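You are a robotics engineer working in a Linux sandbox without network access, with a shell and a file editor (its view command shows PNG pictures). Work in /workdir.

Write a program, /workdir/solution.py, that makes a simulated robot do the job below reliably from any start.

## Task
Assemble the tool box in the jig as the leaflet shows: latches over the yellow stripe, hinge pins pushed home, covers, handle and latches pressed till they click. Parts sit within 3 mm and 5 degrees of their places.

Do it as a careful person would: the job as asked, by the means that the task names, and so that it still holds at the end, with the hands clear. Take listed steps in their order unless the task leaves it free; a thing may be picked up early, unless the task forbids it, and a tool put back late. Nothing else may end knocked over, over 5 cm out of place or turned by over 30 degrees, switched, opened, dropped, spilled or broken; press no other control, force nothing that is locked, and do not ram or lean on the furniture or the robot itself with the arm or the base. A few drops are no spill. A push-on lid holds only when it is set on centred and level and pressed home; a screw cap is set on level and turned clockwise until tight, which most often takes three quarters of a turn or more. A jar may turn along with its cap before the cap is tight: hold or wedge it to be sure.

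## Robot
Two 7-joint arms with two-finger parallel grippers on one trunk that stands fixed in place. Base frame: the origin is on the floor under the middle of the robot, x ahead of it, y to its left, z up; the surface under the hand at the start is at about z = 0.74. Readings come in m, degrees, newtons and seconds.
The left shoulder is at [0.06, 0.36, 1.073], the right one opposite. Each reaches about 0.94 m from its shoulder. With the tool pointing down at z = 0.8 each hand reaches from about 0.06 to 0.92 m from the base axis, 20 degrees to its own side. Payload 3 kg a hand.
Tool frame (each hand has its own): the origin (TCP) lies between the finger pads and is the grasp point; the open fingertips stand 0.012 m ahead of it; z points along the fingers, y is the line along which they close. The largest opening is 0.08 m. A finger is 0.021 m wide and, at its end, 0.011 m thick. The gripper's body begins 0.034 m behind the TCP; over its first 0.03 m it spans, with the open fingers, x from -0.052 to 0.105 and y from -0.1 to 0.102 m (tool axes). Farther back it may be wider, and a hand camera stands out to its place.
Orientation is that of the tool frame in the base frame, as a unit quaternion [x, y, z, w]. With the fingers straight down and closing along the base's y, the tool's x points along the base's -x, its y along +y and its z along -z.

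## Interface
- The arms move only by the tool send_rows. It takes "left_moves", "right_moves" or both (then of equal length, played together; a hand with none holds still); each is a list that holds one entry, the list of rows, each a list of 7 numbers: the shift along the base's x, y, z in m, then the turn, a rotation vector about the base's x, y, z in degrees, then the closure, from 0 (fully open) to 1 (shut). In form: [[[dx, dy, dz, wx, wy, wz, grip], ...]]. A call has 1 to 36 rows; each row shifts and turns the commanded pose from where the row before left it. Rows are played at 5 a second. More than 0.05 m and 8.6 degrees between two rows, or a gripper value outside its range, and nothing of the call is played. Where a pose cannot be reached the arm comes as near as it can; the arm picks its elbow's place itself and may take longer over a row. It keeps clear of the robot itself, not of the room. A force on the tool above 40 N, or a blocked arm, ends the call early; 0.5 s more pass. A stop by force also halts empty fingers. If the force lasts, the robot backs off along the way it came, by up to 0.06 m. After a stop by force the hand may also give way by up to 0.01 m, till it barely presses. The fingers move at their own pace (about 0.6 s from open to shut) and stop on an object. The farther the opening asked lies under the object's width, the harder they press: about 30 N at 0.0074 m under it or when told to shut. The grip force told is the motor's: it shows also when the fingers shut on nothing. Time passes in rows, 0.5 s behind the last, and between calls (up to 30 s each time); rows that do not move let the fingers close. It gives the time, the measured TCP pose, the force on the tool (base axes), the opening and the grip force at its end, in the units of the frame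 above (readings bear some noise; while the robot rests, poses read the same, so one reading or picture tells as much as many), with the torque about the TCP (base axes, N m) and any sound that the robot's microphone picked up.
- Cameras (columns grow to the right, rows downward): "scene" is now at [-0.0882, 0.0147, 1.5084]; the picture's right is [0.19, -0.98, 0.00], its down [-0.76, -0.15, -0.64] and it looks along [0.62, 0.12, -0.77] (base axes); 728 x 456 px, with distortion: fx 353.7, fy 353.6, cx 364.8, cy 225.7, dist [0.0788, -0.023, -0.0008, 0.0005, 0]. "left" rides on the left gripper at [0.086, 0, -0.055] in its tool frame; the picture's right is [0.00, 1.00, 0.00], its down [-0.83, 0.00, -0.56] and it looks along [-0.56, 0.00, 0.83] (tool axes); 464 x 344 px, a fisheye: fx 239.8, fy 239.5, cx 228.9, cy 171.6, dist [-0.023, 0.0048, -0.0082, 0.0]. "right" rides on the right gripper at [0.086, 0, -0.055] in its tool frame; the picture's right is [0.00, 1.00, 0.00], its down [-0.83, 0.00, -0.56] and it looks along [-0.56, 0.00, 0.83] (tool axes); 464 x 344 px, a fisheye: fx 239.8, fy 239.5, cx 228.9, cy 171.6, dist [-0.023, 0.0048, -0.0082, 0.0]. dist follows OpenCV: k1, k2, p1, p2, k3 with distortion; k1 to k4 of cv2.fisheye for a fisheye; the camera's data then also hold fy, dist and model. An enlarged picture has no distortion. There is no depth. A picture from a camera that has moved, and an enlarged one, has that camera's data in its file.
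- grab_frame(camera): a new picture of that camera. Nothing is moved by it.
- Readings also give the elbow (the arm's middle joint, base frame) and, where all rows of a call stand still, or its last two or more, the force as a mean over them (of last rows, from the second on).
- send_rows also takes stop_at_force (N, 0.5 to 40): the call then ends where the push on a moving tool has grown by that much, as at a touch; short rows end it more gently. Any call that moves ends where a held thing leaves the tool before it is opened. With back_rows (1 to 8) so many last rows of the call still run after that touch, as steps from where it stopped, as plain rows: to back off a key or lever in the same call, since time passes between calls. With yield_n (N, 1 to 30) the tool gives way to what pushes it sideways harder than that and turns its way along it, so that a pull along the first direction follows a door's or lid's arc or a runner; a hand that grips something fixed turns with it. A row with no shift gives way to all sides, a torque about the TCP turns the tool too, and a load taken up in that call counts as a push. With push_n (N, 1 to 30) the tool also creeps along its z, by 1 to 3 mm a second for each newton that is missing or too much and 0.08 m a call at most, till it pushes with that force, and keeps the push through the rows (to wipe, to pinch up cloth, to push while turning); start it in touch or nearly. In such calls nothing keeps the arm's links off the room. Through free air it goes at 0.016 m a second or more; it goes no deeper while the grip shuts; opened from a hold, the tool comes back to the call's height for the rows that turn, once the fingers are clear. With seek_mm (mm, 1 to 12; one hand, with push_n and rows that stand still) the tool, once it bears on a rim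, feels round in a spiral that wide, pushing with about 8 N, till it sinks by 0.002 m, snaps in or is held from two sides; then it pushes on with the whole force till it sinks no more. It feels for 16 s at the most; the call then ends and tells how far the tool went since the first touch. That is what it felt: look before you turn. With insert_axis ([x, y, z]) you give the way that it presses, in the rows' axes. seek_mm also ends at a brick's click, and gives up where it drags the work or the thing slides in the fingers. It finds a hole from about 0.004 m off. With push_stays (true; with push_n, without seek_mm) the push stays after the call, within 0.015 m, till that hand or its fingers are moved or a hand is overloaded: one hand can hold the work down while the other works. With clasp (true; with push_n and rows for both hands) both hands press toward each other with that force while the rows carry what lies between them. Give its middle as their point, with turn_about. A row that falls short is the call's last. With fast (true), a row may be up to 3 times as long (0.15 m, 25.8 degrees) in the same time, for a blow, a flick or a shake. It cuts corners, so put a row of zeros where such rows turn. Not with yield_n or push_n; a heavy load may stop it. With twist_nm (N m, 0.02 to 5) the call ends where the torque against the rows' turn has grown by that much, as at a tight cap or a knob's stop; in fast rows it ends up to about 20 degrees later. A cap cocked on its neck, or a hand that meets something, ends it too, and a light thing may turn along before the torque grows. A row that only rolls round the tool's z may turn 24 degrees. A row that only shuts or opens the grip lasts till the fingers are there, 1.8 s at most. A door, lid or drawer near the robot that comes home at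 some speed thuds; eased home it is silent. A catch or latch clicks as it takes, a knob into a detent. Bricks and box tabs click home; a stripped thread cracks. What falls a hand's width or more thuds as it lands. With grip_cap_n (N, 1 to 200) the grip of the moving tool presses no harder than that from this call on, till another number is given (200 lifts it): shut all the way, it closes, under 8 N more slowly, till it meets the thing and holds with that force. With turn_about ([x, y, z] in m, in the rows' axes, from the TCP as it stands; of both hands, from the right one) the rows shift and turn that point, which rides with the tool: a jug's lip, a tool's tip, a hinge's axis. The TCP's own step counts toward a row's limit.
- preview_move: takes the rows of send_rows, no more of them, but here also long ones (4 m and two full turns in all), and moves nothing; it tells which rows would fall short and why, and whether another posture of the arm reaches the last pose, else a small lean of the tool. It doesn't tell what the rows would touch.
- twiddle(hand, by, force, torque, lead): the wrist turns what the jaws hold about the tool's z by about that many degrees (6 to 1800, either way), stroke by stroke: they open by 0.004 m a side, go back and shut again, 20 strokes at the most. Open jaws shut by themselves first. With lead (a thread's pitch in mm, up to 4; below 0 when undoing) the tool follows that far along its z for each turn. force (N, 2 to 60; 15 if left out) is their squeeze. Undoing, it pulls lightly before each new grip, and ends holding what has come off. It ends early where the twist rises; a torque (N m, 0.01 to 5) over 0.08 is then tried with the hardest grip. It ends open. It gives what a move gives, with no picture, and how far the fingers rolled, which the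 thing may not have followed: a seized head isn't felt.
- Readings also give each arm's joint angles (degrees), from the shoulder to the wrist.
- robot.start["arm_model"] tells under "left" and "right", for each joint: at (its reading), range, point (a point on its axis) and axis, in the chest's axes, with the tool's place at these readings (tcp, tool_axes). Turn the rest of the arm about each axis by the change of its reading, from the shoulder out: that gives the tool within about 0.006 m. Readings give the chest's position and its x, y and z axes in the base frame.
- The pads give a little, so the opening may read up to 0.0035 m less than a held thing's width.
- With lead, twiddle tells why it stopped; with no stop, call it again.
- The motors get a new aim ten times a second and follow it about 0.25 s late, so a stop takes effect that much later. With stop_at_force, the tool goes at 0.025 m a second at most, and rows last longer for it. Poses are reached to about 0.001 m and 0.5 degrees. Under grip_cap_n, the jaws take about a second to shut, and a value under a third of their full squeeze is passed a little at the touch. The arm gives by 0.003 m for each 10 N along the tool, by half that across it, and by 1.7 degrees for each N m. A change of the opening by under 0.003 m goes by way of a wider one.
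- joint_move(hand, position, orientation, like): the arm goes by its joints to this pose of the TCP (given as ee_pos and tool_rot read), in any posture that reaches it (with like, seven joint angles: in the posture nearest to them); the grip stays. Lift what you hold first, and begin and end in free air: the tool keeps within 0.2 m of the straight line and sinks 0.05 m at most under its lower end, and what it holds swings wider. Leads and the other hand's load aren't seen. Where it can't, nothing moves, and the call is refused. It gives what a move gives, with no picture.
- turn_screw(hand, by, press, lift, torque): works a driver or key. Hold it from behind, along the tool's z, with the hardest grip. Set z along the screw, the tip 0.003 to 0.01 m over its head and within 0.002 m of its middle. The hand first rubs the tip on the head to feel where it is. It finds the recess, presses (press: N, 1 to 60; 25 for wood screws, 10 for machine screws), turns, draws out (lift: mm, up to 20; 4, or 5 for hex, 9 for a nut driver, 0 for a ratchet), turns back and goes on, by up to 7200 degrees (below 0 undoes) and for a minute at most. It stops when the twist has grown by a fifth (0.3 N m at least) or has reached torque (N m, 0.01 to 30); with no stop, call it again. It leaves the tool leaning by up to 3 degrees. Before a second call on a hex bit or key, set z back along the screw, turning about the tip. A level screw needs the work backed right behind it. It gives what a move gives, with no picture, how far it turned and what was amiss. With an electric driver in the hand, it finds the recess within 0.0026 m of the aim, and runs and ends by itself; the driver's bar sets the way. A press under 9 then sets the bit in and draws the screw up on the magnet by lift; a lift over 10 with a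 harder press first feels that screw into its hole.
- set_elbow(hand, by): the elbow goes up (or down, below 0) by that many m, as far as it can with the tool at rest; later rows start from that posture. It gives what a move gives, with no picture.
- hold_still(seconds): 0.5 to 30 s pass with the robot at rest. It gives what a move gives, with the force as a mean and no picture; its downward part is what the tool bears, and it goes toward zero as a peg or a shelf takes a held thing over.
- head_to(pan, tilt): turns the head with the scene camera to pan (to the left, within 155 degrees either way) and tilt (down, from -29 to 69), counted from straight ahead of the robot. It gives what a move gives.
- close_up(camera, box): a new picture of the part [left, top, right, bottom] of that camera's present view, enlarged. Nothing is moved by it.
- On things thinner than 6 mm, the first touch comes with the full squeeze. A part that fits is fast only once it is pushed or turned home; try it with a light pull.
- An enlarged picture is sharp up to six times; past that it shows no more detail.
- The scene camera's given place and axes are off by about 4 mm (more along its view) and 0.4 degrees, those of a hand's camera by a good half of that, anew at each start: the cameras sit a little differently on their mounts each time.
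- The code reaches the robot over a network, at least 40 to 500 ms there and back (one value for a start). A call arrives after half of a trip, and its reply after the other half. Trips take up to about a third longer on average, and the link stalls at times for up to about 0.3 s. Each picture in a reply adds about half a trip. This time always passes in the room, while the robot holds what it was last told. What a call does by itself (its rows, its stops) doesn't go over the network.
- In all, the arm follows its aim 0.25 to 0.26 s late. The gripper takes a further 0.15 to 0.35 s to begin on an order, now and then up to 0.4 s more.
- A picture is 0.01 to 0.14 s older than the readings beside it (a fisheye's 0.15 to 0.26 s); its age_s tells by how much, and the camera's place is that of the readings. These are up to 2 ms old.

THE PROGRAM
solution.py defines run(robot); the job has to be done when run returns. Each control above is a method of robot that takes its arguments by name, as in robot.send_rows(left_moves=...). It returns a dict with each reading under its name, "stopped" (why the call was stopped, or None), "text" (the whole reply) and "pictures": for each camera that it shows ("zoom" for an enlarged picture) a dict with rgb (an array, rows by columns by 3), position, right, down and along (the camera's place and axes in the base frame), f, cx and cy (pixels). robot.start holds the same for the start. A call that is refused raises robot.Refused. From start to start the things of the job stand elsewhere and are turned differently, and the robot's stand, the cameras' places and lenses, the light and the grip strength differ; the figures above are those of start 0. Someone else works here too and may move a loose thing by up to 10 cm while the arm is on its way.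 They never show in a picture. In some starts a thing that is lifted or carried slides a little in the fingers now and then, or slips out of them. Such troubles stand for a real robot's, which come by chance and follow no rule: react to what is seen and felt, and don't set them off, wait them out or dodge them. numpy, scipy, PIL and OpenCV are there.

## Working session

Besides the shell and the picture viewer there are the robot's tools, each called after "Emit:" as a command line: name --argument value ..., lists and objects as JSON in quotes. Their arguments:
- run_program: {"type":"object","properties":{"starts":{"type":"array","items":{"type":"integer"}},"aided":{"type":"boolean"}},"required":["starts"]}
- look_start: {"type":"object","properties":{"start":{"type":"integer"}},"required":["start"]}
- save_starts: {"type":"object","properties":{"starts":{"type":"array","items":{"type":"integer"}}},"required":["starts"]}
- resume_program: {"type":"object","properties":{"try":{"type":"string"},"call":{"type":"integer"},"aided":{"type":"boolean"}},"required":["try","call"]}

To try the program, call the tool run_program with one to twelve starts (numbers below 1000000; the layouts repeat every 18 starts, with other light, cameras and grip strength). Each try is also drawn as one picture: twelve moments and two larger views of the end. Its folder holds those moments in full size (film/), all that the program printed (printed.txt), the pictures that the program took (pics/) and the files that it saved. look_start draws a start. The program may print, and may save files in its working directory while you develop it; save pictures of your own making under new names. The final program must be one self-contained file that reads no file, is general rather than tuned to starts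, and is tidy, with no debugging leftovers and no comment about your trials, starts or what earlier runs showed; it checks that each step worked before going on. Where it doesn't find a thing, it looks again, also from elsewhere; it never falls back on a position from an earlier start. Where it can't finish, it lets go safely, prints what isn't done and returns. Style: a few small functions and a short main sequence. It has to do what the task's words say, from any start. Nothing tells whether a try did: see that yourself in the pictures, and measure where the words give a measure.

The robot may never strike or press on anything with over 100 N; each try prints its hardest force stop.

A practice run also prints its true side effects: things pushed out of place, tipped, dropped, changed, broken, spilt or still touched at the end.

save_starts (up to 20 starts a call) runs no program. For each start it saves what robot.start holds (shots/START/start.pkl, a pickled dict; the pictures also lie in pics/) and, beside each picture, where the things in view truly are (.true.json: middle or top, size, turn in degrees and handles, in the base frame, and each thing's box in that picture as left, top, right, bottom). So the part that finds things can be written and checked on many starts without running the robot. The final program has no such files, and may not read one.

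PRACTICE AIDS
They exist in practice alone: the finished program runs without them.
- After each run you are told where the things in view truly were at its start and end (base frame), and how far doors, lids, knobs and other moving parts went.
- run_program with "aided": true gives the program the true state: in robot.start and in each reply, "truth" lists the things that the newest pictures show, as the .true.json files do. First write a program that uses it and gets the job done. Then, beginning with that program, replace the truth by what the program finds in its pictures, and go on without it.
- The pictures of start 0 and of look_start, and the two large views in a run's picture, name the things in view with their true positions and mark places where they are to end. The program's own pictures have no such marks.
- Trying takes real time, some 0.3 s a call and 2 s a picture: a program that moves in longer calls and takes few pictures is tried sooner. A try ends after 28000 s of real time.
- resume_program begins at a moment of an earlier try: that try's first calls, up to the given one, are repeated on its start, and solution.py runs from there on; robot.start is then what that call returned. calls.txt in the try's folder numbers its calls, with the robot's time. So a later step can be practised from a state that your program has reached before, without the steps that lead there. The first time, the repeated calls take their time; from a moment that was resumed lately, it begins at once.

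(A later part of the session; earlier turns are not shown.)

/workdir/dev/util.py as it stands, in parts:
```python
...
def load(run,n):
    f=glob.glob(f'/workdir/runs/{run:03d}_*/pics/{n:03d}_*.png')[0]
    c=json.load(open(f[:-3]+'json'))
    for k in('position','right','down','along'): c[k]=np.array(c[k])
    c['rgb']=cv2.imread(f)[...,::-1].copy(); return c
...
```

```bash
cd /workdir && cat src/e_find.py src/h_plan.py src/j_main.py
```

```text
# ---------------------------------------------------------------- finding things


def silhouette(view, placed, corner=(0, 0), size=None):
    """The pixels that these models, each at its pose, cover in a window of the view."""
    mask = np.zeros((view.size if size is None else size)[::-1], np.uint8)
    for model, pose in placed:
        for solid in model.solids:
            pixels = np.clip(view.pixels(place_of(pose, solid.corners)) - corner, -4000, 4000)
            cv2.fillConvexPoly(mask, cv2.convexHull(np.rint(4 * pixels).astype(np.int32)), 1, shift=2)
    return mask


def grown(mask, by):
    return cv2.dilate(mask, cv2.getStructuringElement(cv2.MORPH_ELLIPSE, (2 * by + 1, 2 * by + 1)))


def upright_frame(model, pose):
    """A frame along the base's axes in the middle of the model."""
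    return shift(*place_of(pose, model.middle))


class Evidence:
    """Where a view shows a model's colour that no known thing explains."""

    def __init__(self, view, model, known):
        self.view, self.model = view, model
        like = view.likeness(model.colour)
        own = grown(silhouette(view, [(m, p) for m, p in known if model.colour in (m.colour, "grey")]), 2)
        hidden = silhouette(view, [(m, p) for m, p in known + hand_in(view) if m not in (PLATE, STRIPE)])
        self.free = like * (1 - own)
        self.inside = np.where(hidden | own, self.free, 2 * like - 1)

    def spots(self, count, height, allowed):
        """Points at that height where most of the colour lies together."""
        distance = np.linalg.norm(self.view.ground(self.view.size / 2, height) - self.view.pose[:3, 3])
        radius = max(2, int(0.6 * np.median(self.model.half) * self.view.f / distance))
        dense = cv2.blur(cv2.blur(self.free, (radius + 1,) * 2), (radius + 1,) * 2)
        spots = []
        while len(spots) < count and dense.max() > 0.1:
            at = cv2.minMaxLoc(dense)[3]
            cv2.circle(dense, at, 3 * radius, 0, -1)
            spots += [spot for spot in [self.view.ground(at, height)] if allowed(spot)]
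        return spots

    def slide(self, pose, reach):
        """Slides the silhouette over the picture by up to reach; gives the best score and the pose for it."""
        view = self.view
        pixels, middle = view.pixels(place_of(pose, self.model.corners)), place_of(pose, self.model.middle)
        reach = int(reach * view.f / np.linalg.norm(middle - view.pose[:3, 3]))
        corner = np.floor(pixels.min(0)).astype(int) - 5
        size = np.minimum(np.ceil(pixels.max(0)).astype(int) + 6 - corner, view.size)
        mask = silhouette(view, [(self.model, pose)], corner, size)
        move = np.float32([[1, 0, reach - corner[0]], [0, 1, reach - corner[1]]])
        scores = sum(cv2.matchTemplate(cv2.warpAffine(image, move, size + 2 * reach), np.float32(shape), cv2.TM_CCORR)
                     for image, shape in ((self.inside, mask), (-self.free, grown(mask, 4) - grown(mask, 1))))
        _, best, _, at = cv2.minMaxLoc(scores)
        there = view.ground(view.pixels(middle) + at - reach, middle[2])
        return best / max(mask.sum(), 1), shift(*there - middle) @ pose

    def guesses(self, rests, count, allowed):
        """Scores and poses, the best first, for the model resting in one of these ways."""
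        found = []
        for spot in self.spots(count, place_of(rests[0], self.model.middle)[2], allowed):
            for rest in rests:
                middle = place_of(rest, self.model.middle)
                there = self.view.ground(self.view.pixels(spot), middle[2])
                found.append(self.slide(shift(*there - middle) @ rest, 0.6 * self.model.radius))
        return sorted((g for g in found if allowed(place_of(g[1], self.model.middle))), key=lambda g: -g[0])


def resting(model, rotations, span=360, height=TABLE_Z):
    """The model on the table in each of these ways, at every tenth degree of that span."""
    poses = [shift(z=height - place_of(rotation, model.corners)[:, 2].min()) @ rotation for rotation in rotations]
    return [turn(z=yaw) @ pose for pose in poses for yaw in range(0, span, 10)]


def find_jig(view):
    """The jig's rough pose: a long, narrow yellow patch with the red blocks beside it."""
    blocks, found = Evidence(view, JIG, []), [(0.0, None)]
    for contour in cv2.findContours(np.uint8(view.likeness("yellow") > 0.4), cv2.RETR_LIST, cv2.CHAIN_APPROX_NONE)[0]:
        points = np.float32([view.ground(pixel, TABLE_Z + 12)[:2] for pixel in contour[:, 0]])
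        middle, (length, width), angle = cv2.minAreaRect(points)
        if 50 < max(length, width) < 230 and min(length, width) < 30:
            for yaw, off in product((0, 180), (-4, 0, 4)):
                pose = shift(*middle, TABLE_Z + 12) @ turn(z=angle + 90 * (width > length) + yaw + off)
                found.append(blocks.slide(pose @ shift(y=-STRIPE.middle[1]), 80))
    return max(found, key=lambda guess: guess[0])[1]


def sharpest(views, model, pose):
    """The view that shows the model there largest, of those that show it whole."""
    def worth(view):
        pixels = view.pixels(place_of(pose, model.points))
        return np.mean(((pixels > 0) & (pixels < view.size)).all(1)) ** 4 * view.f
    return max(views, key=worth)


def refit(model, pose, views, known, spread=3.0):
    """Fits a model that rests near this pose. Its size in the picture may be off; its height is kept."""
    view = sharpest(views, model, pose)
    found = fit(model, pose, [view], (spread, spread, 3, 0.2, 0.2, 4), known, upright_frame(model, pose))
    middle = place_of(found.pose, model.middle)
    level = view.ground(view.pixels(middle), place_of(pose, model.middle)[2])
    return found._replace(pose=shift(*level - middle) @ found.pose)


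def find(model, rests, views, known, allowed, least=0.6):
    """The best pose for the model in the first view, checked by its edges; None if it isn't there."""
    guesses, tried, best = Evidence(views[0], model, known).guesses(rests, 8, allowed), [], (least, None)
    for score, pose in guesses:
        gaps = [apart(pose, other, model.middle) for other in tried]
        if len(tried) < 6 and score > max(0, guesses[0][0] - 0.3) and all(far > 20 or angle > 35 for far, angle in gaps):
            tried.append(pose)
            found = refit(model, pose, views, known, max(3.0, model.radius / 25))
            best = max(best, (found.outline + found.inner + 0.3 * score, found.pose), key=lambda pair: pair[0])
    return best[1]


# ---------------------------------------------------------------- choosing arms, grips and ways

Hold = namedtuple("Hold", "cost arm grip pose")
Way = namedtuple("Way", "cost put meeting", defaults=[None])
Route = namedtuple("Route", "cost pick way stopover", defaults=[False])
NO_ROUTE = Route(np.inf, None, None)
DETOUR_COST = 9.0


def cheapest(options, default=None):
    return min(options, key=lambda option: option[0], default=default)


def crowding(grip, pose, others, sweep):
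    """A cost for how near the open hand comes to the table and to other things, there and along the sweep."""
    hand, tool = hand_model(round(grip.width + 6 * (grip.width > 0))), pose @ grip.tool
    if lowest([(hand, tool)]) < TABLE_Z + 0.7:
        return np.inf
    gap = min(clearance(hand, shift(*k * sweep) @ tool, others, 8) for k in ((0, 0.5, 1) if sweep.any() else (0,)))
    return (8 - gap) ** 2 / 12 if gap > 0.4 else np.inf


def holds(bench, grips, poses, others=None, sweep=np.zeros(3)):
    """For each arm and grip, the cheapest hold on a part at one of these poses."""
    best, tools = {}, np.array(poses)[:, None] @ np.array([grip.tool for grip in grips])
    costs = np.array([arm.strain(tools) for arm in bench.arms]) + (1 + tools[..., 2, 2]) * 4
    costs[:, tools[..., 2, 2] > -0.6] = np.inf
    for p, g in np.argwhere(np.isfinite(costs).any(0)):
        crowd = 0 if others is None else crowding(grips[g], poses[p], others, sweep)
        for arm, cost in zip(bench.arms, costs[:, p, g] + crowd + grips[g].cost / 2):
            if cost < best.get((arm, g), (np.inf,))[0]:
                best[arm, g] = Hold(cost, arm, grips[g], poses[p])
    return best


def way_out(bench, part):
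    """The pull that frees a part before it can be lifted."""
    stands = [(model, pose) for model, pose in bench.around() if model is PIN_BLOCK]
    stuck = part.model is PIN and clearance(PIN, part.pose, stands) < -3
    return -43 * part.pose[:3, 0] * stuck


def picks(bench, part, others):
    poses = [part.pose @ twin for twin in part.kind.twins]
    return holds(bench, part.kind.grips, poses, others + [(part.model, part.pose)] * (part.model in (BODY, LID)),
                 way_out(bench, part))


def puts(bench, part, place):
    """Holds with which the part can be let go at its place."""
    kind, back = part.kind, shift(*-part.kind.short * part.kind.way)
    return holds(bench, kind.grips, [place @ back @ twin for twin in kind.twins], bench.around(part))


def meeting_place(bench, giver, grip, put):
    """The cost and the part's pose for passing it from hand to hand, over the table in front of the jig."""
    first, second = grip.tool[:3, 2], put.grip.tool[:3, 2]
    hands = hand_model(round(grip.width + 10)), hand_model(round(put.grip.width + 14))
    if first @ second > 0.2 or clearance(hands[0], grip.tool, [(hands[1], put.grip.tool)]) < 7:
        return np.inf, None
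    level = Rotation.align_vectors([-Z, -giver.side * Y], [unit(first + second), unit(first - second)])[0]
    level, jig = nudge(np.r_[0, 0, 0, level.as_rotvec(degrees=True)]), bench.named["jig"].pose
    poses = np.array([shift(jig[0, 3] - 175, y, TABLE_Z + 170) @ turn(z=yaw) @ turn(x=tilt) @ level
                      for y, yaw, tilt in product((-60, 0, 60), range(-60, 61, 15), (-20, -10, 0, 10, 20))])
    costs = giver.strain(poses @ grip.tool) + put.arm.strain(poses @ put.grip.tool)
    return costs.min(), poses[np.argmin(costs)]


def ways_on(bench, kind, ends):
    """For each arm and grip, the cheapest way to one of these ends: straight, or through the other hand."""
    ways = {key: Way(put.cost, put) for key, put in ends.items()}
    for arm, (g, grip) in product(bench.arms, enumerate(kind.grips)):
        for put in sorted((put for put in ends.values() if put.arm is not arm), key=lambda put: put.cost)[:6]:
            if (arm, g) not in ends and grip.tool[:3, 2] @ put.grip.tool[:3, 2] < 0.2:
                cost, pose = meeting_place(bench, arm, grip, put)
                way = Way(put.cost + grip.cost / 2 + cost + 2, put, pose)
                ways[arm, g] = cheapest([ways.get((arm, g), way), way])
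    return ways


def best_route(starts, ways):
    return cheapest([Route(pick.cost + ways[key].cost, pick, ways[key]) for key, pick in starts.items() if key in ways], NO_ROUTE)


def footprint(model, pose, corner, cell):
    return cv2.convexHull(np.int32(np.rint((place_of(pose, model.corners)[:, :2] - corner) / cell)))


def free_spots(bench, part, cell=5):
    """Costs and poses for laying the part down within the spread of the other things, away from the box."""
    jig, (low, high) = bench.named["jig"].pose, bench.extent + [[-15], [15]]
    free = np.zeros(np.int32((high - low) / cell)[::-1], np.uint8)
    free[1:-1, 1:-1] = 1
    for model, pose in bench.around(part) + [(FINISHED_BOX, jig @ shift(30 * s, 30 * t)) for s, t in CORNERS]:
        cv2.fillConvexPoly(free, footprint(model, inv(jig) @ pose, low, cell), 0)
    room = cell * cv2.distanceTransform(free, cv2.DIST_L2, 5)
    rest = cheapest([(-rotation[2, :3] @ part.pose[2, :3], rotation) for rotation in part.kind.rests])[1]
    spots, reach = [], int(part.model.radius / cell) + 1
    for pose in resting(part.model, [rest], height=TABLE_Z - jig[2, 3])[::3]:
        pose = shift(*-place_of(pose, part.model.middle)[:2]) @ pose
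        shape = cv2.fillConvexPoly(np.zeros((2 * reach + 1,) * 2, np.uint8), footprint(part.model, pose, -reach * cell, cell), 1)
        spare = cv2.erode(room, shape)
        costs = np.where(spare > 14, (45 - spare).clip(0) / 8, np.inf) + np.abs(low[0] + cell * np.arange(spare.shape[1])) / 400
        for _ in range(10):
            cost, _, at, _ = cv2.minMaxLoc(costs)
            if cost < 99:
                spots.append((cost, jig @ shift(*low + cell * np.array(at)) @ pose))
                cv2.circle(costs, at, 70 // cell, 99, -1)
    return spots


def stopover(bench, part, starts, ways, most=np.inf):
    """The cheapest route that lays the part down on a free spot, from where it can go on by one of the ways."""
    def by(cost, pose, others):
        there = holds(bench, part.kind.grips, [pose], others)
        first = best_route(starts, {key: Way(put.cost, put) for key, put in there.items()})
        onward = min(most, best_route(there, ways).cost)
        return first._replace(cost=DETOUR_COST + cost + first.cost + onward, stopover=True)
    rough = [(by(*spot, None).cost, spot) for spot in (free_spots(bench, part) if starts else [])]
    others, best = bench.around(part) + [(FINISHED_BOX, bench.named["jig"].pose)], NO_ROUTE
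    for cost, spot in sorted(rough, key=lambda pair: pair[0])[:30]:
        if cost + 1 < best.cost:
            best = cheapest([best, by(*spot, others)])
    return best


def plan(bench, parts, place):
    """The part that is best brought to the place, and its route."""
    ways = ways_on(bench, parts[0].kind, puts(bench, parts[0], place))
    starts = {part: picks(bench, part, bench.around(part)) for part in parts}
    routes = [(best_route(starts[part], ways), part) for part in parts]
    if min(route.cost for route, _ in routes) > DETOUR_COST + 6 and parts[0].kind.rests:
        routes += [(stopover(bench, part, starts[part], ways), part) for part in parts]
    return min(routes, key=lambda pair: pair[0].cost + np.linalg.norm(pair[1].middle - place[:3, 3]) / 300)


def plan_aside(bench, part):
    """A route that takes the part out of the way, if it may be to where it is handy later."""
    name, parent, slot = [step for step in STEPS if step[0] == part.kind.name][-len(bench.of_kind(part.kind)):][
        bench.of_kind(part.kind).index(part)]
    place = bench.named["jig"].pose @ (LID_SEAT if parent == "lid" else UPRIGHT) @ slot
    ways = ways_on(bench, part.kind, holds(bench, part.kind.grips, [place @ twin for twin in part.kind.twins]))
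    return stopover(bench, part, picks(bench, part, bench.around(part)), ways, DETOUR_COST), part


def in_the_way(bench, parts):
    """A loose part that keeps the hands from one of these parts."""
    for part, other in product(parts, bench.things):
        near = np.linalg.norm(other.middle - part.middle) < 150 + other.model.radius
        if other.loose and other is not part and near and picks(bench, part, bench.around(part, other)):
            if picks(bench, other, bench.around(other)):
                return other
    return None


def shut_in(bench, model):
    """The loose parts that this model, standing in the jig, would cover or put out of reach."""
    def cost(part, others):
        return cheapest(picks(bench, part, others).values(), NO_ROUTE).cost
    box = [(model, bench.named["jig"].pose)]
    stands = [(thing.model, thing.pose) for thing in bench.things if thing.kind is None]
    gaps = {part: clearance(part.model, part.pose, box, 130) for part in bench.things
            if part.loose and part.model not in (BODY, LID, DIVIDER, PIN)}
    return [part for part, gap in gaps.items() if gap < 6 or (gap < 130 and cost(part, stands + box) > cost(part, stands) + 9)]


# ---------------------------------------------------------------- the job


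def prepare(bench):
    views = head_views(bench)
    find_station(bench, views)
    first_survey(bench, views)


def run(robot):
    bench = Bench(robot)
    prepare(bench)
    for name, parent, slot in STEPS:
        for part in shut_in(bench, BODY if name == "body" else FINISHED_BOX) if name in ("body", "lid") else ():
            set_aside(bench, part)
        assemble(bench, KINDS[name], bench.named[parent], slot)
    park(bench, *bench.arms)
```

```bash
cd /workdir && cat src/i_work.py dev/x_trace.py dev/x_explore.py dev/lib.py dev/build.py dev/lg.sh dev/v.py; cat /tmp/p.py /tmp/t.py
```

```text
# ---------------------------------------------------------------- taking, passing and fitting parts

SEEN = 0.4


def inspect(bench, arm, part):
    """Fits a loose part, and the things beside it, in a picture from the hand above it."""
    view = arm.look(np.vstack([part.corners, arm.tool[:3, 3] * (1, 1, 0) + (0, 0, TABLE_Z) + 35 * np.array([X, -X, Y, -Y])]))
    others = bench.around(part)
    found = fit(part.model, part.pose, [view], (3, 3, 0.3, 0.2, 0.2, 4), others, upright_frame(part.model, part.pose))
    if found.outline < SEEN:
        raise Trouble("the %s is not where it was" % part.kind.name)
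    part.pose = found.pose


def hover_over(arm, part, tool):
    return shift(z=max(TABLE_Z + 72, part.corners[:, 2].max() + 25) - place_of(tool, 12 * Z)[2]) @ tool


def opening_for(hold, others):
    """The opening that leaves the fingers most room, toward the part and toward its neighbours."""
    def room(spare):
        return min(spare / 2, clearance(hand_model(round(hold.grip.width + spare)), hold.pose @ hold.grip.tool, others) + 1)
    return hold.grip.width + max((12, 9, 6), key=room)


def close_on(arm, part, grip):
    """Shuts the fingers, which centres the part between them."""
    error = six_of(inv(arm.tool) @ part.pose @ grip.tool) * (1, 0, 1, 0, 1, 0)
    arm.grip(0)
    if arm.opening < 1 or abs(arm.opening + 0.5 - grip.width) > 3:
        raise Trouble("the fingers did not close on the %s" % part.kind.name)
    arm.load, arm.hold = part, nudge(error) @ inv(grip.tool)


def pick(bench, part, hold):
    """Takes the part that lies under the hand, and lifts it."""
    arm, tool, pull = hold.arm, hold.pose @ hold.grip.tool, way_out(bench, part)
    arm.asked = opening_for(hold, bench.around(part))
    arm.settle(shift(z=-17) @ hover_over(arm, part, tool), 1.5)
    if not arm.go(tool, step=5, stop_at_force=7) and arm.tool[2, 3] > tool[2, 3] + 2:
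        raise Trouble("the fingers met something beside the %s" % part.kind.name)
    if apart(arm.tool, tool)[0] > 1.5:
        arm.settle(tool)
    part.pose = hold.pose
    close_on(arm, part, hold.grip)
    freed = shift(*pull) @ arm.aim
    if not arm.go(freed, shift(z=10) @ freed, step=6):
        raise Trouble("the %s did not come up" % part.kind.name)


def check_load(bench, arm, view):
    """Fits the part between the fingers, where it may have slid."""
    part = arm.load
    for spread in ((1.5, 0.4, 1.5, 1.5, 2, 0.7), (6, 0.4, 6, 3, 9, 1.5)):
        found = fit(part.model, arm.tool @ arm.hold, [view], spread, bench.around(), arm.tool)
        if found.outline > SEEN:
            arm.hold = inv(arm.tool) @ found.pose
            return
    raise Trouble("the %s is not between the fingers as it was" % part.kind.name)


def let_go(bench, arm, width, away=Z):
    """Opens the fingers a little and draws the hand away."""
    part, arm.load = arm.load, None
    part.pose = arm.tool @ arm.hold
    arm.grip(width + 7)
    arm.go(shift(*15 * away) @ arm.aim, step=6)


def set_down(bench, hold):
    """Lays the part in the hand on the table."""
    arm, part = hold.arm, hold.arm.load
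    travel(bench, arm, raised(arm, hold.pose @ inv(arm.hold), TABLE_Z + 30))
    check_load(bench, arm, arm.look(place_of(arm.tool @ arm.hold, part.model.corners)))
    arm.go(shift(z=-2) @ hold.pose @ inv(arm.hold), step=4, stop_at_force=4)
    let_go(bench, arm, hold.grip.width)
    part.pose = hold.pose


def hand_over(bench, giver, width, way):
    """Passes the part to the other hand."""
    part, taker, grip = giver.load, way.put.arm, way.put.grip
    travel(bench, giver, way.meeting @ inv(giver.hold))
    check_load(bench, giver, giver.look(place_of(giver.tool @ giver.hold, part.model.corners)))
    part.pose, taker.asked = giver.tool @ giver.hold, grip.width + 12
    travel(bench, taker, part.pose @ grip.tool @ shift(z=-130))
    taker.go(part.pose @ grip.tool @ shift(z=-35), step=25, rest=2)
    found = fit(part.model, part.pose, [taker.look(part.corners)], (1.5, 1.5, 1.5, 1, 1, 1), shapes(giver, giver.tool)[:1])
    if found.outline > SEEN:
        part.pose = found.pose
    taker.settle(part.pose @ grip.tool @ shift(z=-20))
    if not taker.go(part.pose @ grip.tool, step=5, stop_at_force=5):
        raise Trouble("the hands met in passing the %s" % part.kind.name)
    close_on(taker, part, grip)
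    let_go(bench, giver, width + 4, -giver.tool[:3, 2])
    giver.go(giver.aim @ shift(z=-110))
    park(bench, giver)


def insert(bench, hold, parent, slot):
    """Lines the part in the hand up with its place and slides it in."""
    arm, part = hold.arm, hold.arm.load
    kind, twin = part.kind, inv(parent.pose @ slot @ shift(*-part.kind.short * part.kind.way)) @ hold.pose
    twin = min(kind.twins, key=lambda other: apart(other, twin)[1])

    def tool_at(before):
        return parent.pose @ slot @ shift(*-before * kind.way) @ twin @ inv(arm.hold)

    travel(bench, arm, shift(z=25 if kind.way[2] == 0 else 0) @ tool_at(kind.lead + 12))
    for attempt in range(3):
        arm.go(tool_at(kind.lead + 8), step=8, rest=2, stop_at_force=10)
        view = arm.look(np.vstack([place_of(pose, part.model.corners) for pose in (arm.tool @ arm.hold, parent.pose @ slot)]))
        check_load(bench, arm, view)
        found = fit(parent.model, parent.pose, [view], (0.5, 0.5, 0.1, 0.05, 0.05, 0.2), bench.around(parent) + shapes(arm, arm.tool)[1:])
        if parent.kind and found.outline + found.inner > SEEN:
            parent.pose = found.pose
        arm.settle(tool_at(kind.lead + 3))
        arm.go(tool_at(kind.short - 3 * (not kind.short)), step=4, stop_at_force=10)
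        left = (inv(parent.pose @ slot) @ arm.tool @ arm.hold)[:3, 3] @ -kind.way - kind.short
        if left < (kind.lead - kind.short) / 2 if kind.pushes else left < 3:
            let_go(bench, arm, hold.grip.width)
            return
    raise Trouble("the %s does not go in" % kind.name)


def push_home(bench, part, place):
    """Presses the part in with shut fingers."""
    kind, back = part.kind, -place[:3, :3] @ part.kind.way
    options = holds(bench, kind.pushes, [place @ twin for twin in kind.twins], bench.around(part)).values()
    hold = min(options, key=lambda hold: hold.cost + sum(apart(hold.arm.tool, hold.pose @ hold.grip.tool)) / 20)
    arm, tool, out = hold.arm, hold.pose @ hold.grip.tool, (part.pose - place)[:3, 3] @ back
    before = shift(*(out + 6) * back) @ tool
    arm.go(shift(z=max(0, 12 + before[2, 3] - arm.aim[2, 3])) @ arm.aim)
    park(bench, bench.other(arm))
    arm.asked = 0
    travel(bench, arm, shift(z=12) @ before)
    arm.grip(0)
    arm.settle(before)
    arm.go(shift(*-14 * back) @ tool, step=3, stop_at_force=25)
    part.pose = shift(*((arm.tool - tool)[:3, 3] @ back) * back) @ place
    arm.go(shift(*6 * back) @ arm.aim, step=6)


def verify(bench, arm, part, place):
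    """Looks whether the part sits in its place."""
    arm.go(shift(z=45) @ arm.aim, rest=2)
    found = fit(part.model, part.pose, [arm.look(part.corners)], (1.5, 1.5, 1.5, 1, 1, 1), bench.around(part))
    if found.outline + found.inner > SEEN:
        part.pose = found.pose
    twin = min(part.kind.twins, key=lambda twin: apart(part.pose, place @ twin)[1])
    off = six_of(inv(place @ twin) @ part.pose)
    if np.abs(off).max() > 4:
        raise Trouble("the %s does not sit in its place" % part.kind.name)
    part.pose = place @ twin @ nudge(off * (0.3, 0.3, 0, 0, 0, 0.3))


def take(bench, choose):
    """Plans, looks at the chosen part from close by, plans anew if it lies otherwise, and takes it."""
    seen = None
    for _ in range(4):
        route, part = choose()
        if route.cost == np.inf:
            return route, part
        arm, tool = route.pick.arm, route.pick.pose @ route.pick.grip.tool
        if seen is part and apart(arm.tool, hover_over(arm, part, tool)) < (15, 0) and apart(arm.tool, tool)[1] < 15:
            break
        park(bench, bench.other(arm))
        arm.asked = opening_for(route.pick, bench.around(part))
        travel(bench, arm, hover_over(arm, part, tool))
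        inspect(bench, arm, part)
        seen = part
    pick(bench, part, route.pick)
    return route, part


def set_aside(bench, part):
    route, _ = take(bench, lambda: plan_aside(bench, part))
    if route.cost == np.inf:
        raise Trouble("the %s cannot be moved" % part.kind.name)
    set_down(bench, route.way.put)


def assemble(bench, kind, parent, slot):
    """Brings a part of this kind to its place, by way of the table or the other hand if need be."""
    parts = [part for part in bench.of_kind(kind) if part.loose]
    for _ in range(5):
        route, part = take(bench, lambda: plan(bench, parts, parent.pose @ slot))
        if route.cost == np.inf:
            other = in_the_way(bench, parts)
            if other is None:
                raise Trouble("no %s can be gripped" % kind.name)
            set_aside(bench, other)
            continue
        if route.way.meeting is not None:
            hand_over(bench, route.pick.arm, route.pick.grip.width, route.way)
        if route.stopover:
            set_down(bench, route.way.put)
            continue
        insert(bench, route.way.put, parent, slot)
        arm = route.way.put.arm
        if kind.pushes:
            push_home(bench, part, parent.pose @ slot)
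        verify(bench, min(bench.arms, key=lambda arm: np.linalg.norm(arm.tool[:3, 3] - part.middle)), part, parent.pose @ slot)
        part.loose = False
        bench.named[kind.name] = part
        return
    raise Trouble("the %s could not be brought to its place" % kind.name)


# ---- development tracing (not part of the final program)
import time, pickle, traceback, os
np.set_printoptions(precision=1, suppress=True, linewidth=220)
DEV = {'calls': 0, 't': 0.0, 'pic': 0, 'bench': None, 't0': time.time(), 'robot': None}
NAMES = {id(v): k for k, v in list(globals().items()) if isinstance(v, Model)}
NAMES.update({id(v): k for k, v in CUPS.items()})
def log(*a):
    with open('log.txt', 'a') as f: print('%3d %6.1f' % (DEV['calls'], DEV['t']), *a, file=f)
def _short(x):
    if isinstance(x, Thing): return '%s@%s' % (NAMES[id(x.model)], x.middle.round())
    if isinstance(x, (Arm, Kind)): return x.name
    if isinstance(x, Hold):
        t = x.pose @ x.grip.tool; s, l = spin_and_lean(t)
        return 'Hold(%s c%.1f w%.0f at %s spin %d lean %s post %s)' % (x.arm.name, x.cost, x.grip.width, t[:3, 3].round(), s, l.round(), np.round(x.arm.posture(t)))
    if isinstance(x, Way): return 'Way(%s meet %s)' % (_short(x.put), None if x.meeting is None else six_of(x.meeting).round())
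    if isinstance(x, np.ndarray) and x.shape == (4, 4): return str(six_of(x).round())
    if isinstance(x, (Bench, list)) or callable(x): return ''
    return str(x)
class Spy:
    def __init__(s, robot): s.r, s.start, s.Refused = robot, robot.start, robot.Refused
    def __getattr__(s, name):
        def call(**k):
            r = getattr(s.r, name)(**k); DEV['calls'] += 1; DEV['t'] = r.get('t', DEV['t'])
            DEV['reply'] = r
            if name in ('send_rows', 'joint_move'):
                h = k.get('hand') or ('left' if 'left_moves' in k else 'right')
                with open('all.txt', 'a') as f: print(DEV['calls'], DEV['t'], h[0], len(k.get(h + '_moves', [[]])[0]), k.get('stop_at_force', ''), np.array(r[h + '_ee_pos']) * 1000, r[h + '_force'], round(r[h + '_width'] * 1000, 1), np.int32(r[h + '_joint angles']), 'STOP' * bool(r['stopped']), file=f)
                if name == 'joint_move': log('   unwind', h, np.int32(r[h + '_joint angles']))
            if name == 'send_rows':
                h = 'left' if 'left_moves' in k else 'right'
                odd = [l for l in r['text'].split('\n') if not l.startswith(('t:', 'left_', 'right_', 'chest', 'head', 'stops so far', 'stopped', 'left joints', 'right joints'))]
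                if r['stopped'] or odd or DEV.get('all'):
                    log('   !', h, (r['stopped'] or '').replace('the force on the tool changed by as much as was asked', 'TOUCH').split(';')[0][:120], odd, 'at', np.array(r[h + '_ee_pos']) * 1000, 'F', r[h + '_force'], 'w', round(r[h + '_width'] * 1000, 1))
            return r
        return call
def _wrap(name):
    inner = globals()[name]
    def f(*a, **k):
        log(name, *[_short(x) for x in a]); return inner(*a, **k)
    globals()[name] = f
for _n in DEV.get('wrap', 'pick set_down hand_over insert push_home set_aside in_the_way'.split()): _wrap(_n)
_fit = fit
def fit(model, pose, views, spread, others=(), frame=None):
    r = _fit(model, pose, views, spread, others, frame)
    if views[0].tool is not None:
        fr = pose @ shift(*model.middle) if frame is None else frame
        log('   fit', NAMES[id(model)], 'pic', getattr(views[0], 'n', '?'), 'd', six_of(inv(fr) @ r.pose @ inv(pose) @ fr), 'q %.2f %.2f' % r[1:], 'mid', place_of(r.pose, model.middle), 'yaw %.1f' % yaw_of(r.pose))
        if hasattr(views[0], 'n'):
            with open('fits.pkl', 'ab') as f:
                pickle.dump((views[0].n, NAMES[id(model)], pose, spread, [(NAMES.get(id(m), 'hand'), p) for m, p in others], frame, r.pose, views[0].pose, views[0].tool, views[0].opening, views[0].f), f)
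    return r
_look = Arm.look
def look(self, points):
    v = _look(self, points); v.n = DEV['pic'] = DEV['calls']
    return v
Arm.look = look
_settle = Arm.settle
def settle(self, goal, within=1.0):
    e0, n = six_of(inv(self.tool) @ goal), DEV['calls']; _settle(self, goal, within)
    with open('settle.txt', 'a') as f: print(n, self.name, DEV['calls'] - n, e0, six_of(inv(self.tool) @ goal).round(2).tolist(), file=f)
Arm.settle = settle
_close_on = close_on
def close_on(arm, part, grip):
    try: _close_on(arm, part, grip)
    finally: log('   closed', round(arm.opening, 1), 'of', grip.width, 'F', arm.force)
_let_go = let_go
def let_go(bench, arm, *a):
    p = arm.tool @ arm.hold
    log('   let go', six_of(inv(bench.named['jig'].pose) @ p), 'F', arm.force); _let_go(bench, arm, *a)
_calibrate = calibrate
def calibrate(bench):
    old = [a.mount for a in bench.arms]; _calibrate(bench)
    log('calibrated', [(six_of(inv(m) @ a.mount).round(2).tolist(), round(a.zoom, 4)) for m, a in zip(old, bench.arms)], six_of(bench.named['jig'].pose).round(2).tolist())
_verify = verify
def verify(bench, arm, part, place):
    log('   before verify', six_of(inv(place) @ part.pose)); _verify(bench, arm, part, place)
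def dump(bench, tag):
    state = dict(things=[(NAMES[id(t.model)], t.pose, t.kind and t.kind.name, t.loose) for t in bench.things],
                 named={k: bench.things.index(t) for k, t in bench.named.items()}, fix=bench.head_fix, extent=bench.extent,
                 arms=[(a.mount, a.zoom, a.asked, a.aim) for a in bench.arms], calls=DEV['calls'], start={**bench.robot.start, 'text': '', 'pictures': {k: {**v, 'rgb': np.shape(v['rgb'])} for k, v in bench.robot.start['pictures'].items()}}, tools=[a.tool for a in bench.arms])
    with open('states.pkl', 'ab') as f: pickle.dump((tag, state), f)
_assemble = assemble
def assemble(bench, kind, parent, slot):
    log('=== assemble', kind.name, slot[:3, 3], 'real %d' % (time.time() - DEV['t0'])); dump(bench, kind.name)
    _assemble(bench, kind, parent, slot)
_prepare = prepare
def prepare(bench):
    _prepare(bench); dump(bench, 'prepared')
def restore(robot, state):
    start = dict(state['start']); start['pictures'] = {k: {**v, 'rgb': np.zeros(v['rgb'], 'u1')} for k, v in start['pictures'].items()}
    now = {k: v for k, v in robot.start.items() if k != 'pictures'}
    robot.start = start; b = Bench(robot)
    for nm, p, k, loose in state['things']: b.add(CUPS[nm] if nm in CUPS else globals()[nm], p, KINDS.get(k)).loose = loose
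    b.named = {k: b.things[i] for k, i in state['named'].items()}; b.head_fix, b.extent = state['fix'], state['extent']
    for a, (m, z, asked, aim) in zip(b.arms, state['arms']):
        a.mount, a.zoom, a.asked, a.aim = m, z, asked, aim
        if 'left_ee_pos' in now: a.reply = now
    DEV['calls'] = state['calls']
    return b
_run = run
def run(robot):
    try: _run(Spy(robot))
    except Exception as e:
        log(traceback.format_exc()[-900:]); print('EXC', DEV['calls'], repr(e))
    log('END real %d' % (time.time() - DEV['t0']))

SKIP = {0: ('divider', 'yellow cup', 'red cup'), 1: ('divider', 'yellow cup', 'red cup')}
def _run(robot):
    bench = Bench(robot)
    prepare(bench)
    skip = ('divider', 'yellow cup', 'red cup') + ('holder', 'cover', 'handle') if abs(bench.named['jig'].pose[0, 3] - 615) < 20 else ()
    for name, parent, slot in STEPS:
        if name in skip: continue
        try:
            for part in shut_in(bench, BODY if name == "body" else FINISHED_BOX) if name in ("body", "lid") else ():
                set_aside(bench, part)
            assemble(bench, KINDS[name], bench.named[parent], slot)
        except Trouble as e:
            log('TROUBLE', e); print(name, e)
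            for arm in bench.arms:
                part, arm.load = arm.load, None
                if part:
                    part.pose, part.loose = bench.named[parent].pose @ slot, False
                    arm.grip(arm.opening + 7)
                arm.go(shift(z=50) @ arm.aim, step=10)
            for part in bench.of_kind(KINDS[name]):
                if apart(part.pose, bench.named[parent].pose @ slot)[0] < 15:
                    part.loose = False; bench.named[name] = part
    park(bench, *bench.arms)
import os; os.environ['OPENBLAS_NUM_THREADS']='1'
import glob as _g, pickle, json, time, sys
for _f in sorted(_g.glob('/workdir/src/*.py')): exec(compile(open(_f).read(),_f,'exec'))
np.set_printoptions(precision=2,suppress=True,linewidth=200)
class Fake:
    def __init__(s,n): s.start=pickle.load(open(f'/workdir/shots/{n}/start.pkl','rb'))
def pic(f):
    c=json.load(open(f[:-3]+'json')); c['rgb']=cv2.imread(f)[...,::-1].copy(); return c
def zooms(d): return [pic(f) for f in sorted(_g.glob(f'/workdir/runs/{d}/pics/*zoom.png'))]
def truth(n):
    out={}
    for c in ('scene','left','right'):
        for t in json.load(open(f'/workdir/shots/{n%18}/pics/000_{c}.true.json'))['things']: out[t['name'],tuple(t['centre'])]=t
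    return list(out.values())
def draw(v,items,others=(),im=None):
    im=np.clip(v.rgb,0,255).astype('u1').copy() if im is None else im
    for m,T in items:
        e=Edges(v,m,T,[o for o in others if o[1] is not T]+list(hand_in(v)),2)
        if not len(e.kind): continue
        for p,k,o in zip(e.pixels,e.kind,e.matched()):
            cv2.circle(im,tuple(np.rint(p*16).astype(int)),12,((0,255,255) if k==2 else (0,0,255)) if o else (255,0,255),-1,cv2.LINE_AA,4)
    return im
def save(ims,cols,f='/workdir/pics/m.png',rot=False):
    ims=[i[::-1,::-1] if rot else i for i in ims]
    while len(ims)%cols: ims.append(ims[0]*0)
    cv2.imwrite(f,np.vstack([np.hstack(ims[i:i+cols]) for i in range(0,len(ims),cols)])[...,::-1])
if 'hand_in' not in globals():
    def hand_in(v): return []
"""build.py [extra files]: concatenates src/*.py (+ extras) into solution.py"""
import glob,sys
fs=sorted(glob.glob('/workdir/src/*.py'))+sys.argv[1:]
open('/workdir/solution.py','w').write(''.join(open(f).read() for f in fs))
#!/bin/bash
# lg.sh run [from-call] : condensed log
awk -v a=${2:-0} -v b=${3:-99999} '$1+0>=a && $1+0<=b' /workdir/runs/$1*/log.txt | grep -v "^ *File\|^    [a-z~^ ]\|Traceback\|^$" | sed -e 's/stopped in row/row/; s/ ([a-z]* hand)//; s/the force on the tool changed by as much as was asked.*com[a-z ]*/TOUCH/; s/  */ /g; s/\[ /[/g; s/ \]/]/g; s/\. / /g; s/\.\]/]/g' | cut -c1-${W:-200}
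import sys
A=sys.argv; sys.argv=A[:1]
exec(open('/workdir/dev/fits.py').read().split("if __name__")[0])
ims=[]
for a in A[2:]:
    run,n=a.split(':')[:2]; recs,pics,_=load_fits(run); im=cv2.imread(pics[int(n)])[...,::-1].copy()
    if len(a.split(':'))>2:
        for r in {r[1]:r for r in recs if r[0]==int(n)}.values():
            v,m,prior,sp,oth,fr,res=case(r,pics); im=draw(v,[(m,res)],oth,im)
    ims.append(im)
save(ims,int(A[1]),rot=True)
exec(open('/workdir/dev/lib.py').read())
B={**pickle.load(open('/tmp/benches0.pkl','rb')),**pickle.load(open('/tmp/benches5.pkl','rb'))}
def bench_of(n):
    b=Bench(Fake(n))
    if n in B:
        for nm,p,k in B[n]: b.add(CUPS[nm] if nm in CUPS else globals()[nm],p,KINDS.get(k))
    else:
        T=truth(n); d=[t for t in T if t['name']=='divider']
        j=shift(round(d[0]['centre'][0]*1000+177),round(np.mean([t['centre'][1] for t in d])*1000-165),0)
        for nm,p,k in B[0]:
            if k in(None,'pin','divider'): b.add(globals()[nm],j@shift(-615,-100)@p,KINDS.get(k))
        c=0
        for t in sorted(T,key=lambda t:t['centre'][0]):
            k={'body':'body','lid':'lid','cup':'cup','holder':'holder','cover':'cover','latch':'latch'}.get(t['name'].split()[-1])
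            if not k: continue
            if k=='cup': k=('yellow cup','red cup')[c//2]; c+=1
            K=KINDS[k]; p=turn(z=t['yaw'])@resting(K.model,K.rests)[0]
            b.add(K.model,shift(*np.array(t['centre'][:2])*1000-place_of(p,K.model.middle)[:2])@p,K)
    b.named['jig']=b.things[0]
    sp=place_of(inv(b.named['jig'].pose),np.vstack([t.corners for t in b.things]))[:,:2]; b.extent=np.array([sp.min(0),np.minimum(sp.max(0),(np.inf,200))])
    return b
def desc(h):
    t=h.pose@h.grip.tool; sp,le=spin_and_lean(t)
    return '%s%.0f(%d,%d,%d)'%(h.arm.name[0],h.cost,np.linalg.norm(le),h.arm.posture(t)[0],h.arm.posture(t)[2])
if __name__=='__main__':
  for n in map(int,sys.argv[1:]):
    b=bench_of(n); line=f'{n}:'; t0=time.time()
    for name,par,slot in STEPS:
        K=KINDS[name]; place=b.named[par].pose@slot
        for p in shut_in(b,BODY if name=='body' else FINISHED_BOX) if name in('body','lid') else ():
            r=plan_aside(b,p)[0]; line+=f' [{name}: {p.kind.name} {(p.middle-b.named["jig"].pose[:3,3])[:2].round()} '+(f'{r.cost:.0f}@{r.way.put.pose[:2,3].round()}]' if r.pick else 'NONE]')
            if r.pick: p.pose=r.way.put.pose
        for rep in range(4):
            parts=[t for t in b.of_kind(K) if t.loose]
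            if not parts: break
            r,part=plan(b,parts,place)
            if not np.isfinite(r.cost) and (p:=in_the_way(b,parts)):
                r=plan_aside(b,p)[0]; line+=f' [blocker {p.kind.name} {r.cost:.0f}]'
                if r.pick: p.pose=r.way.put.pose
                continue
            if not np.isfinite(r.cost): line+=f' {name[:3]}:NONE(picks {[len(picks(b,p,b.around(p))) for p in parts]} puts {len(puts(b,part,place))})'; break
            if r.cost>(12 if name in('pin','latch') else 8): line+=f' {name[:3]}:{desc(r.pick)}'+('~' if r.way.meeting is not None else '>')+desc(r.way.put)+('@%d,%d'%tuple(r.way.put.pose[:2,3]) if r.stopover else '')+'=%d'%r.cost
            if not r.stopover: break
            part.pose=r.way.put.pose
        if parts:
            part.pose=place; part.loose=False; b.named[name]=part
            if K.pushes:
                h=cheapest(holds(b,K.pushes,[place@t for t in K.twins],b.around(part)).values())
                if h is None or h.cost>4: line+=' push:'+(desc(h) if h else 'NONE')
    print(line,'t=%d'%(time.time()-t0),flush=True)
exec(open('/workdir/dev/lib.py').read())
J={0:(615,100),1:(765,100),2:(615,0),3:(715,0),4:(615,-50),5:(665,0),6:(665,-50),7:(615,50),8:(765,0)}
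ims=[]; out={}
names={id(v):k for k,v in globals().items() if isinstance(v,Model)}; names.update({id(v):k for k,v in CUPS.items()})
for s in map(int,sys.argv[1:]):
    z=zooms(f'009_start{s}'); V=[View(p,camera_pose(p)) for p in z][:4]; v=V[0]
    t=time.time(); b=Bench(Fake(s))
    def calibrate(b):
        for th in b.things[:3]: th.pose=shift(*J[s],752)@turn(z=-90)
    find_station(b,V); first_survey(b,V)
    ims.append(draw(v,b.around(),b.around())[0:330])
    fix=shift(*J[s],752)@turn(z=-90)@inv(b.named['jig'].pose)
    T=truth(s); line='fix %s'%(place_of(b.head_fix,(*J[s],752))-(*J[s],752))
    for th in b.things: th.pose=fix@th.pose
    out[s]=[(names[id(th.model)],th.pose,th.kind and th.kind.name) for th in b.things]
    for th in b.things[3:]:
        name=th.kind.name.split()[-1] if th.kind else names[id(th.model)]; c=th.middle; p=th.pose
        tt=[x for x in T if name in x['name'].split()[-1]]
        if tt:
            x=min(tt,key=lambda x:np.linalg.norm(np.array(x['centre'][:2])*1000-c[:2])); e='%d,%d'%(np.linalg.norm(np.array(x['centre'][:2])*1000-c[:2]),wrap((yaw_of(p)-x['yaw'])*(1 if name in('body','lid','latch') else 2)))
        else: e='%d,%d,%d'%(*(p[:2,3]-J[s]),yaw_of(p))
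        line+=' %s[%s]'%(name[:5],e)
    print(s,round(time.time()-t),line)
save([i[:,40:690] for i in ims],3,'/workdir/pics/s%s.png'%sys.argv[1])
pickle.dump(out,open('/tmp/benches%s.pkl'%sys.argv[1],'wb'))
```

```bash
cd /workdir && python -c "
import pickle,pprint
s=pickle.load(open('shots/0/start.pkl','rb'))
pprint.pprint(s['arm_model'],width=200,compact=True)
print(s['left_joint angles'],s['right_joint angles'])
s=pickle.load(open('shots/5/start.pkl','rb'))
print(s['chest position'],s['chest axes'],s['left_joint angles'],s['right_joint angles'],s['left_ee_pos'],s['right_ee_pos'])
"; ls runs | tail; nproc; free -g | head -2; grep -h "unwind" runs/018*/log.txt | head -30
```

```text
{'left': {'at': [-1.73, -13.49, 1.28, 137.26, 0.36, 56.22, -0.69],
          'axis': [[0.0, 0.0, -1.0], [-0.0301, 0.9995, 0.0], [0.2332, 0.007, -0.9724], [-0.0085, 1.0, 0.0052], [-0.8312, -0.0099, 0.5559], [-0.012, 0.9999, 0.0], [-0.0001, 0.0, 1.0]],
          'point': [[0.06, 0.36, 0.0], [0.06, 0.36, 0.0], [-0.0137, 0.3578, 0.3073], [0.0665, 0.3584, 0.3265], [0.4316, 0.3622, 0.1816], [0.4316, 0.3622, 0.1816], [0.5196, 0.3633, 0.0746]],
          'range': [[-164.0, 164.0], [-99.0, 99.0], [-164.0, 164.0], [6.0, 174.0], [-164.0, 164.0], [-33.0, 179.0], [-209.0, 119.0]],
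          'slides': [False, False, False, False, False, False, False],
          'tcp': [0.5196, 0.3633, -0.0254],
          'tool_axes': [[-1.0, 0.0, -0.0001], [0.0, 1.0, 0.0], [0.0001, 0.0, -1.0]]},
 'right': {'at': [14.67, 18.08, 5.09, 99.57, -1.78, 62.42, 20.32],
           'axis': [[0.0, 0.0, 1.0], [-0.2532, 0.9674, 0.0], [0.3002, 0.0786, 0.9506], [-0.3337, 0.9423, 0.0275], [0.8312, 0.3079, -0.4629], [-0.3474, 0.9377, 0.0], [0.0, 0.0, -1.0]],
           'point': [[0.06, -0.36, 0.0], [0.06, -0.36, 0.0], [0.1549, -0.3352, 0.3004], [0.2286, -0.3083, 0.2749], [0.5845, -0.1792, 0.1702], [0.5845, -0.1792, 0.1702], [0.667, -0.1486, 0.0632]],
           'range': [[-164.0, 164.0], [-99.0, 99.0], [-164.0, 164.0], [6.0, 174.0], [-164.0, 164.0], [-33.0, 179.0], [-209.0, 119.0]],
           'slides': [False, False, False, False, False, False, False],
           'tcp': [0.667, -0.1486, -0.0368],
           'tool_axes': [[-1.0, -0.0001, 0.0], [-0.0001, 1.0, 0.0], [0.0, 0.0, -1.0]]}}
[-1.7, -13.5, 1.3, 137.3, 0.4, 56.2, -0.7] [14.7, 18.1, 5.1, 99.6, -1.8, 62.4, 20.3]
[0.0, -0.0001, 1.073] [[1.0, -0.0002, 0.0], [0.0002, 1.0, 0.0], [0.0, 0.0, 1.0]] [3.8, -3.7, 5.9, 120.0, 0.4, 63.7, 9.5] [13.2, 2.7, 4.7, 117.2, -0.3, 60.1, 18.1] [0.583, 0.2691, 1.0903] [0.5919, -0.1881, 1.0584]
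016_start3
016_start4
016_start5
016_start7
017_start3
017_start5
018_start0
018_start3
018_start4
018_start7
2
               total        used        free      shared  buff/cache   available
Mem:               3           0           3           0           0           3
 80  217.1    unwind left [ -21  -12   55  161  -51   24 -101]
 92  253.7    unwind right [ 60  29  -2 107   2  42  56]
113  299.5    unwind left [ 20  12   3 131 -16  42 -54]
133  353.8    unwind right [ -56   33   80  143  -86   24 -209]
140  364.7    unwind right [ -58   38   82  142  -88   27 -209]
143  371.9    unwind right [  62   16  -42  126 -128  -21 -143]
 56  187.9    unwind left [  0  25   5 109 -19  49 -69]
 83  253.2    unwind right [  26   47    8   79  -17   44 -137]
250  656.3    unwind right [ -3  46  22  86  -5  36 -76]
389  983.7    unwind left [-15 -13  52 143 112   3  98]
396 1010.0    unwind left [ 118  -49  -79  144 -134   42  -11]
    arm.unwind()
  File "solution.py", line 586, in unwind
 31  111.7    unwind left [-22  32  15  96 -10  51 -81]
```

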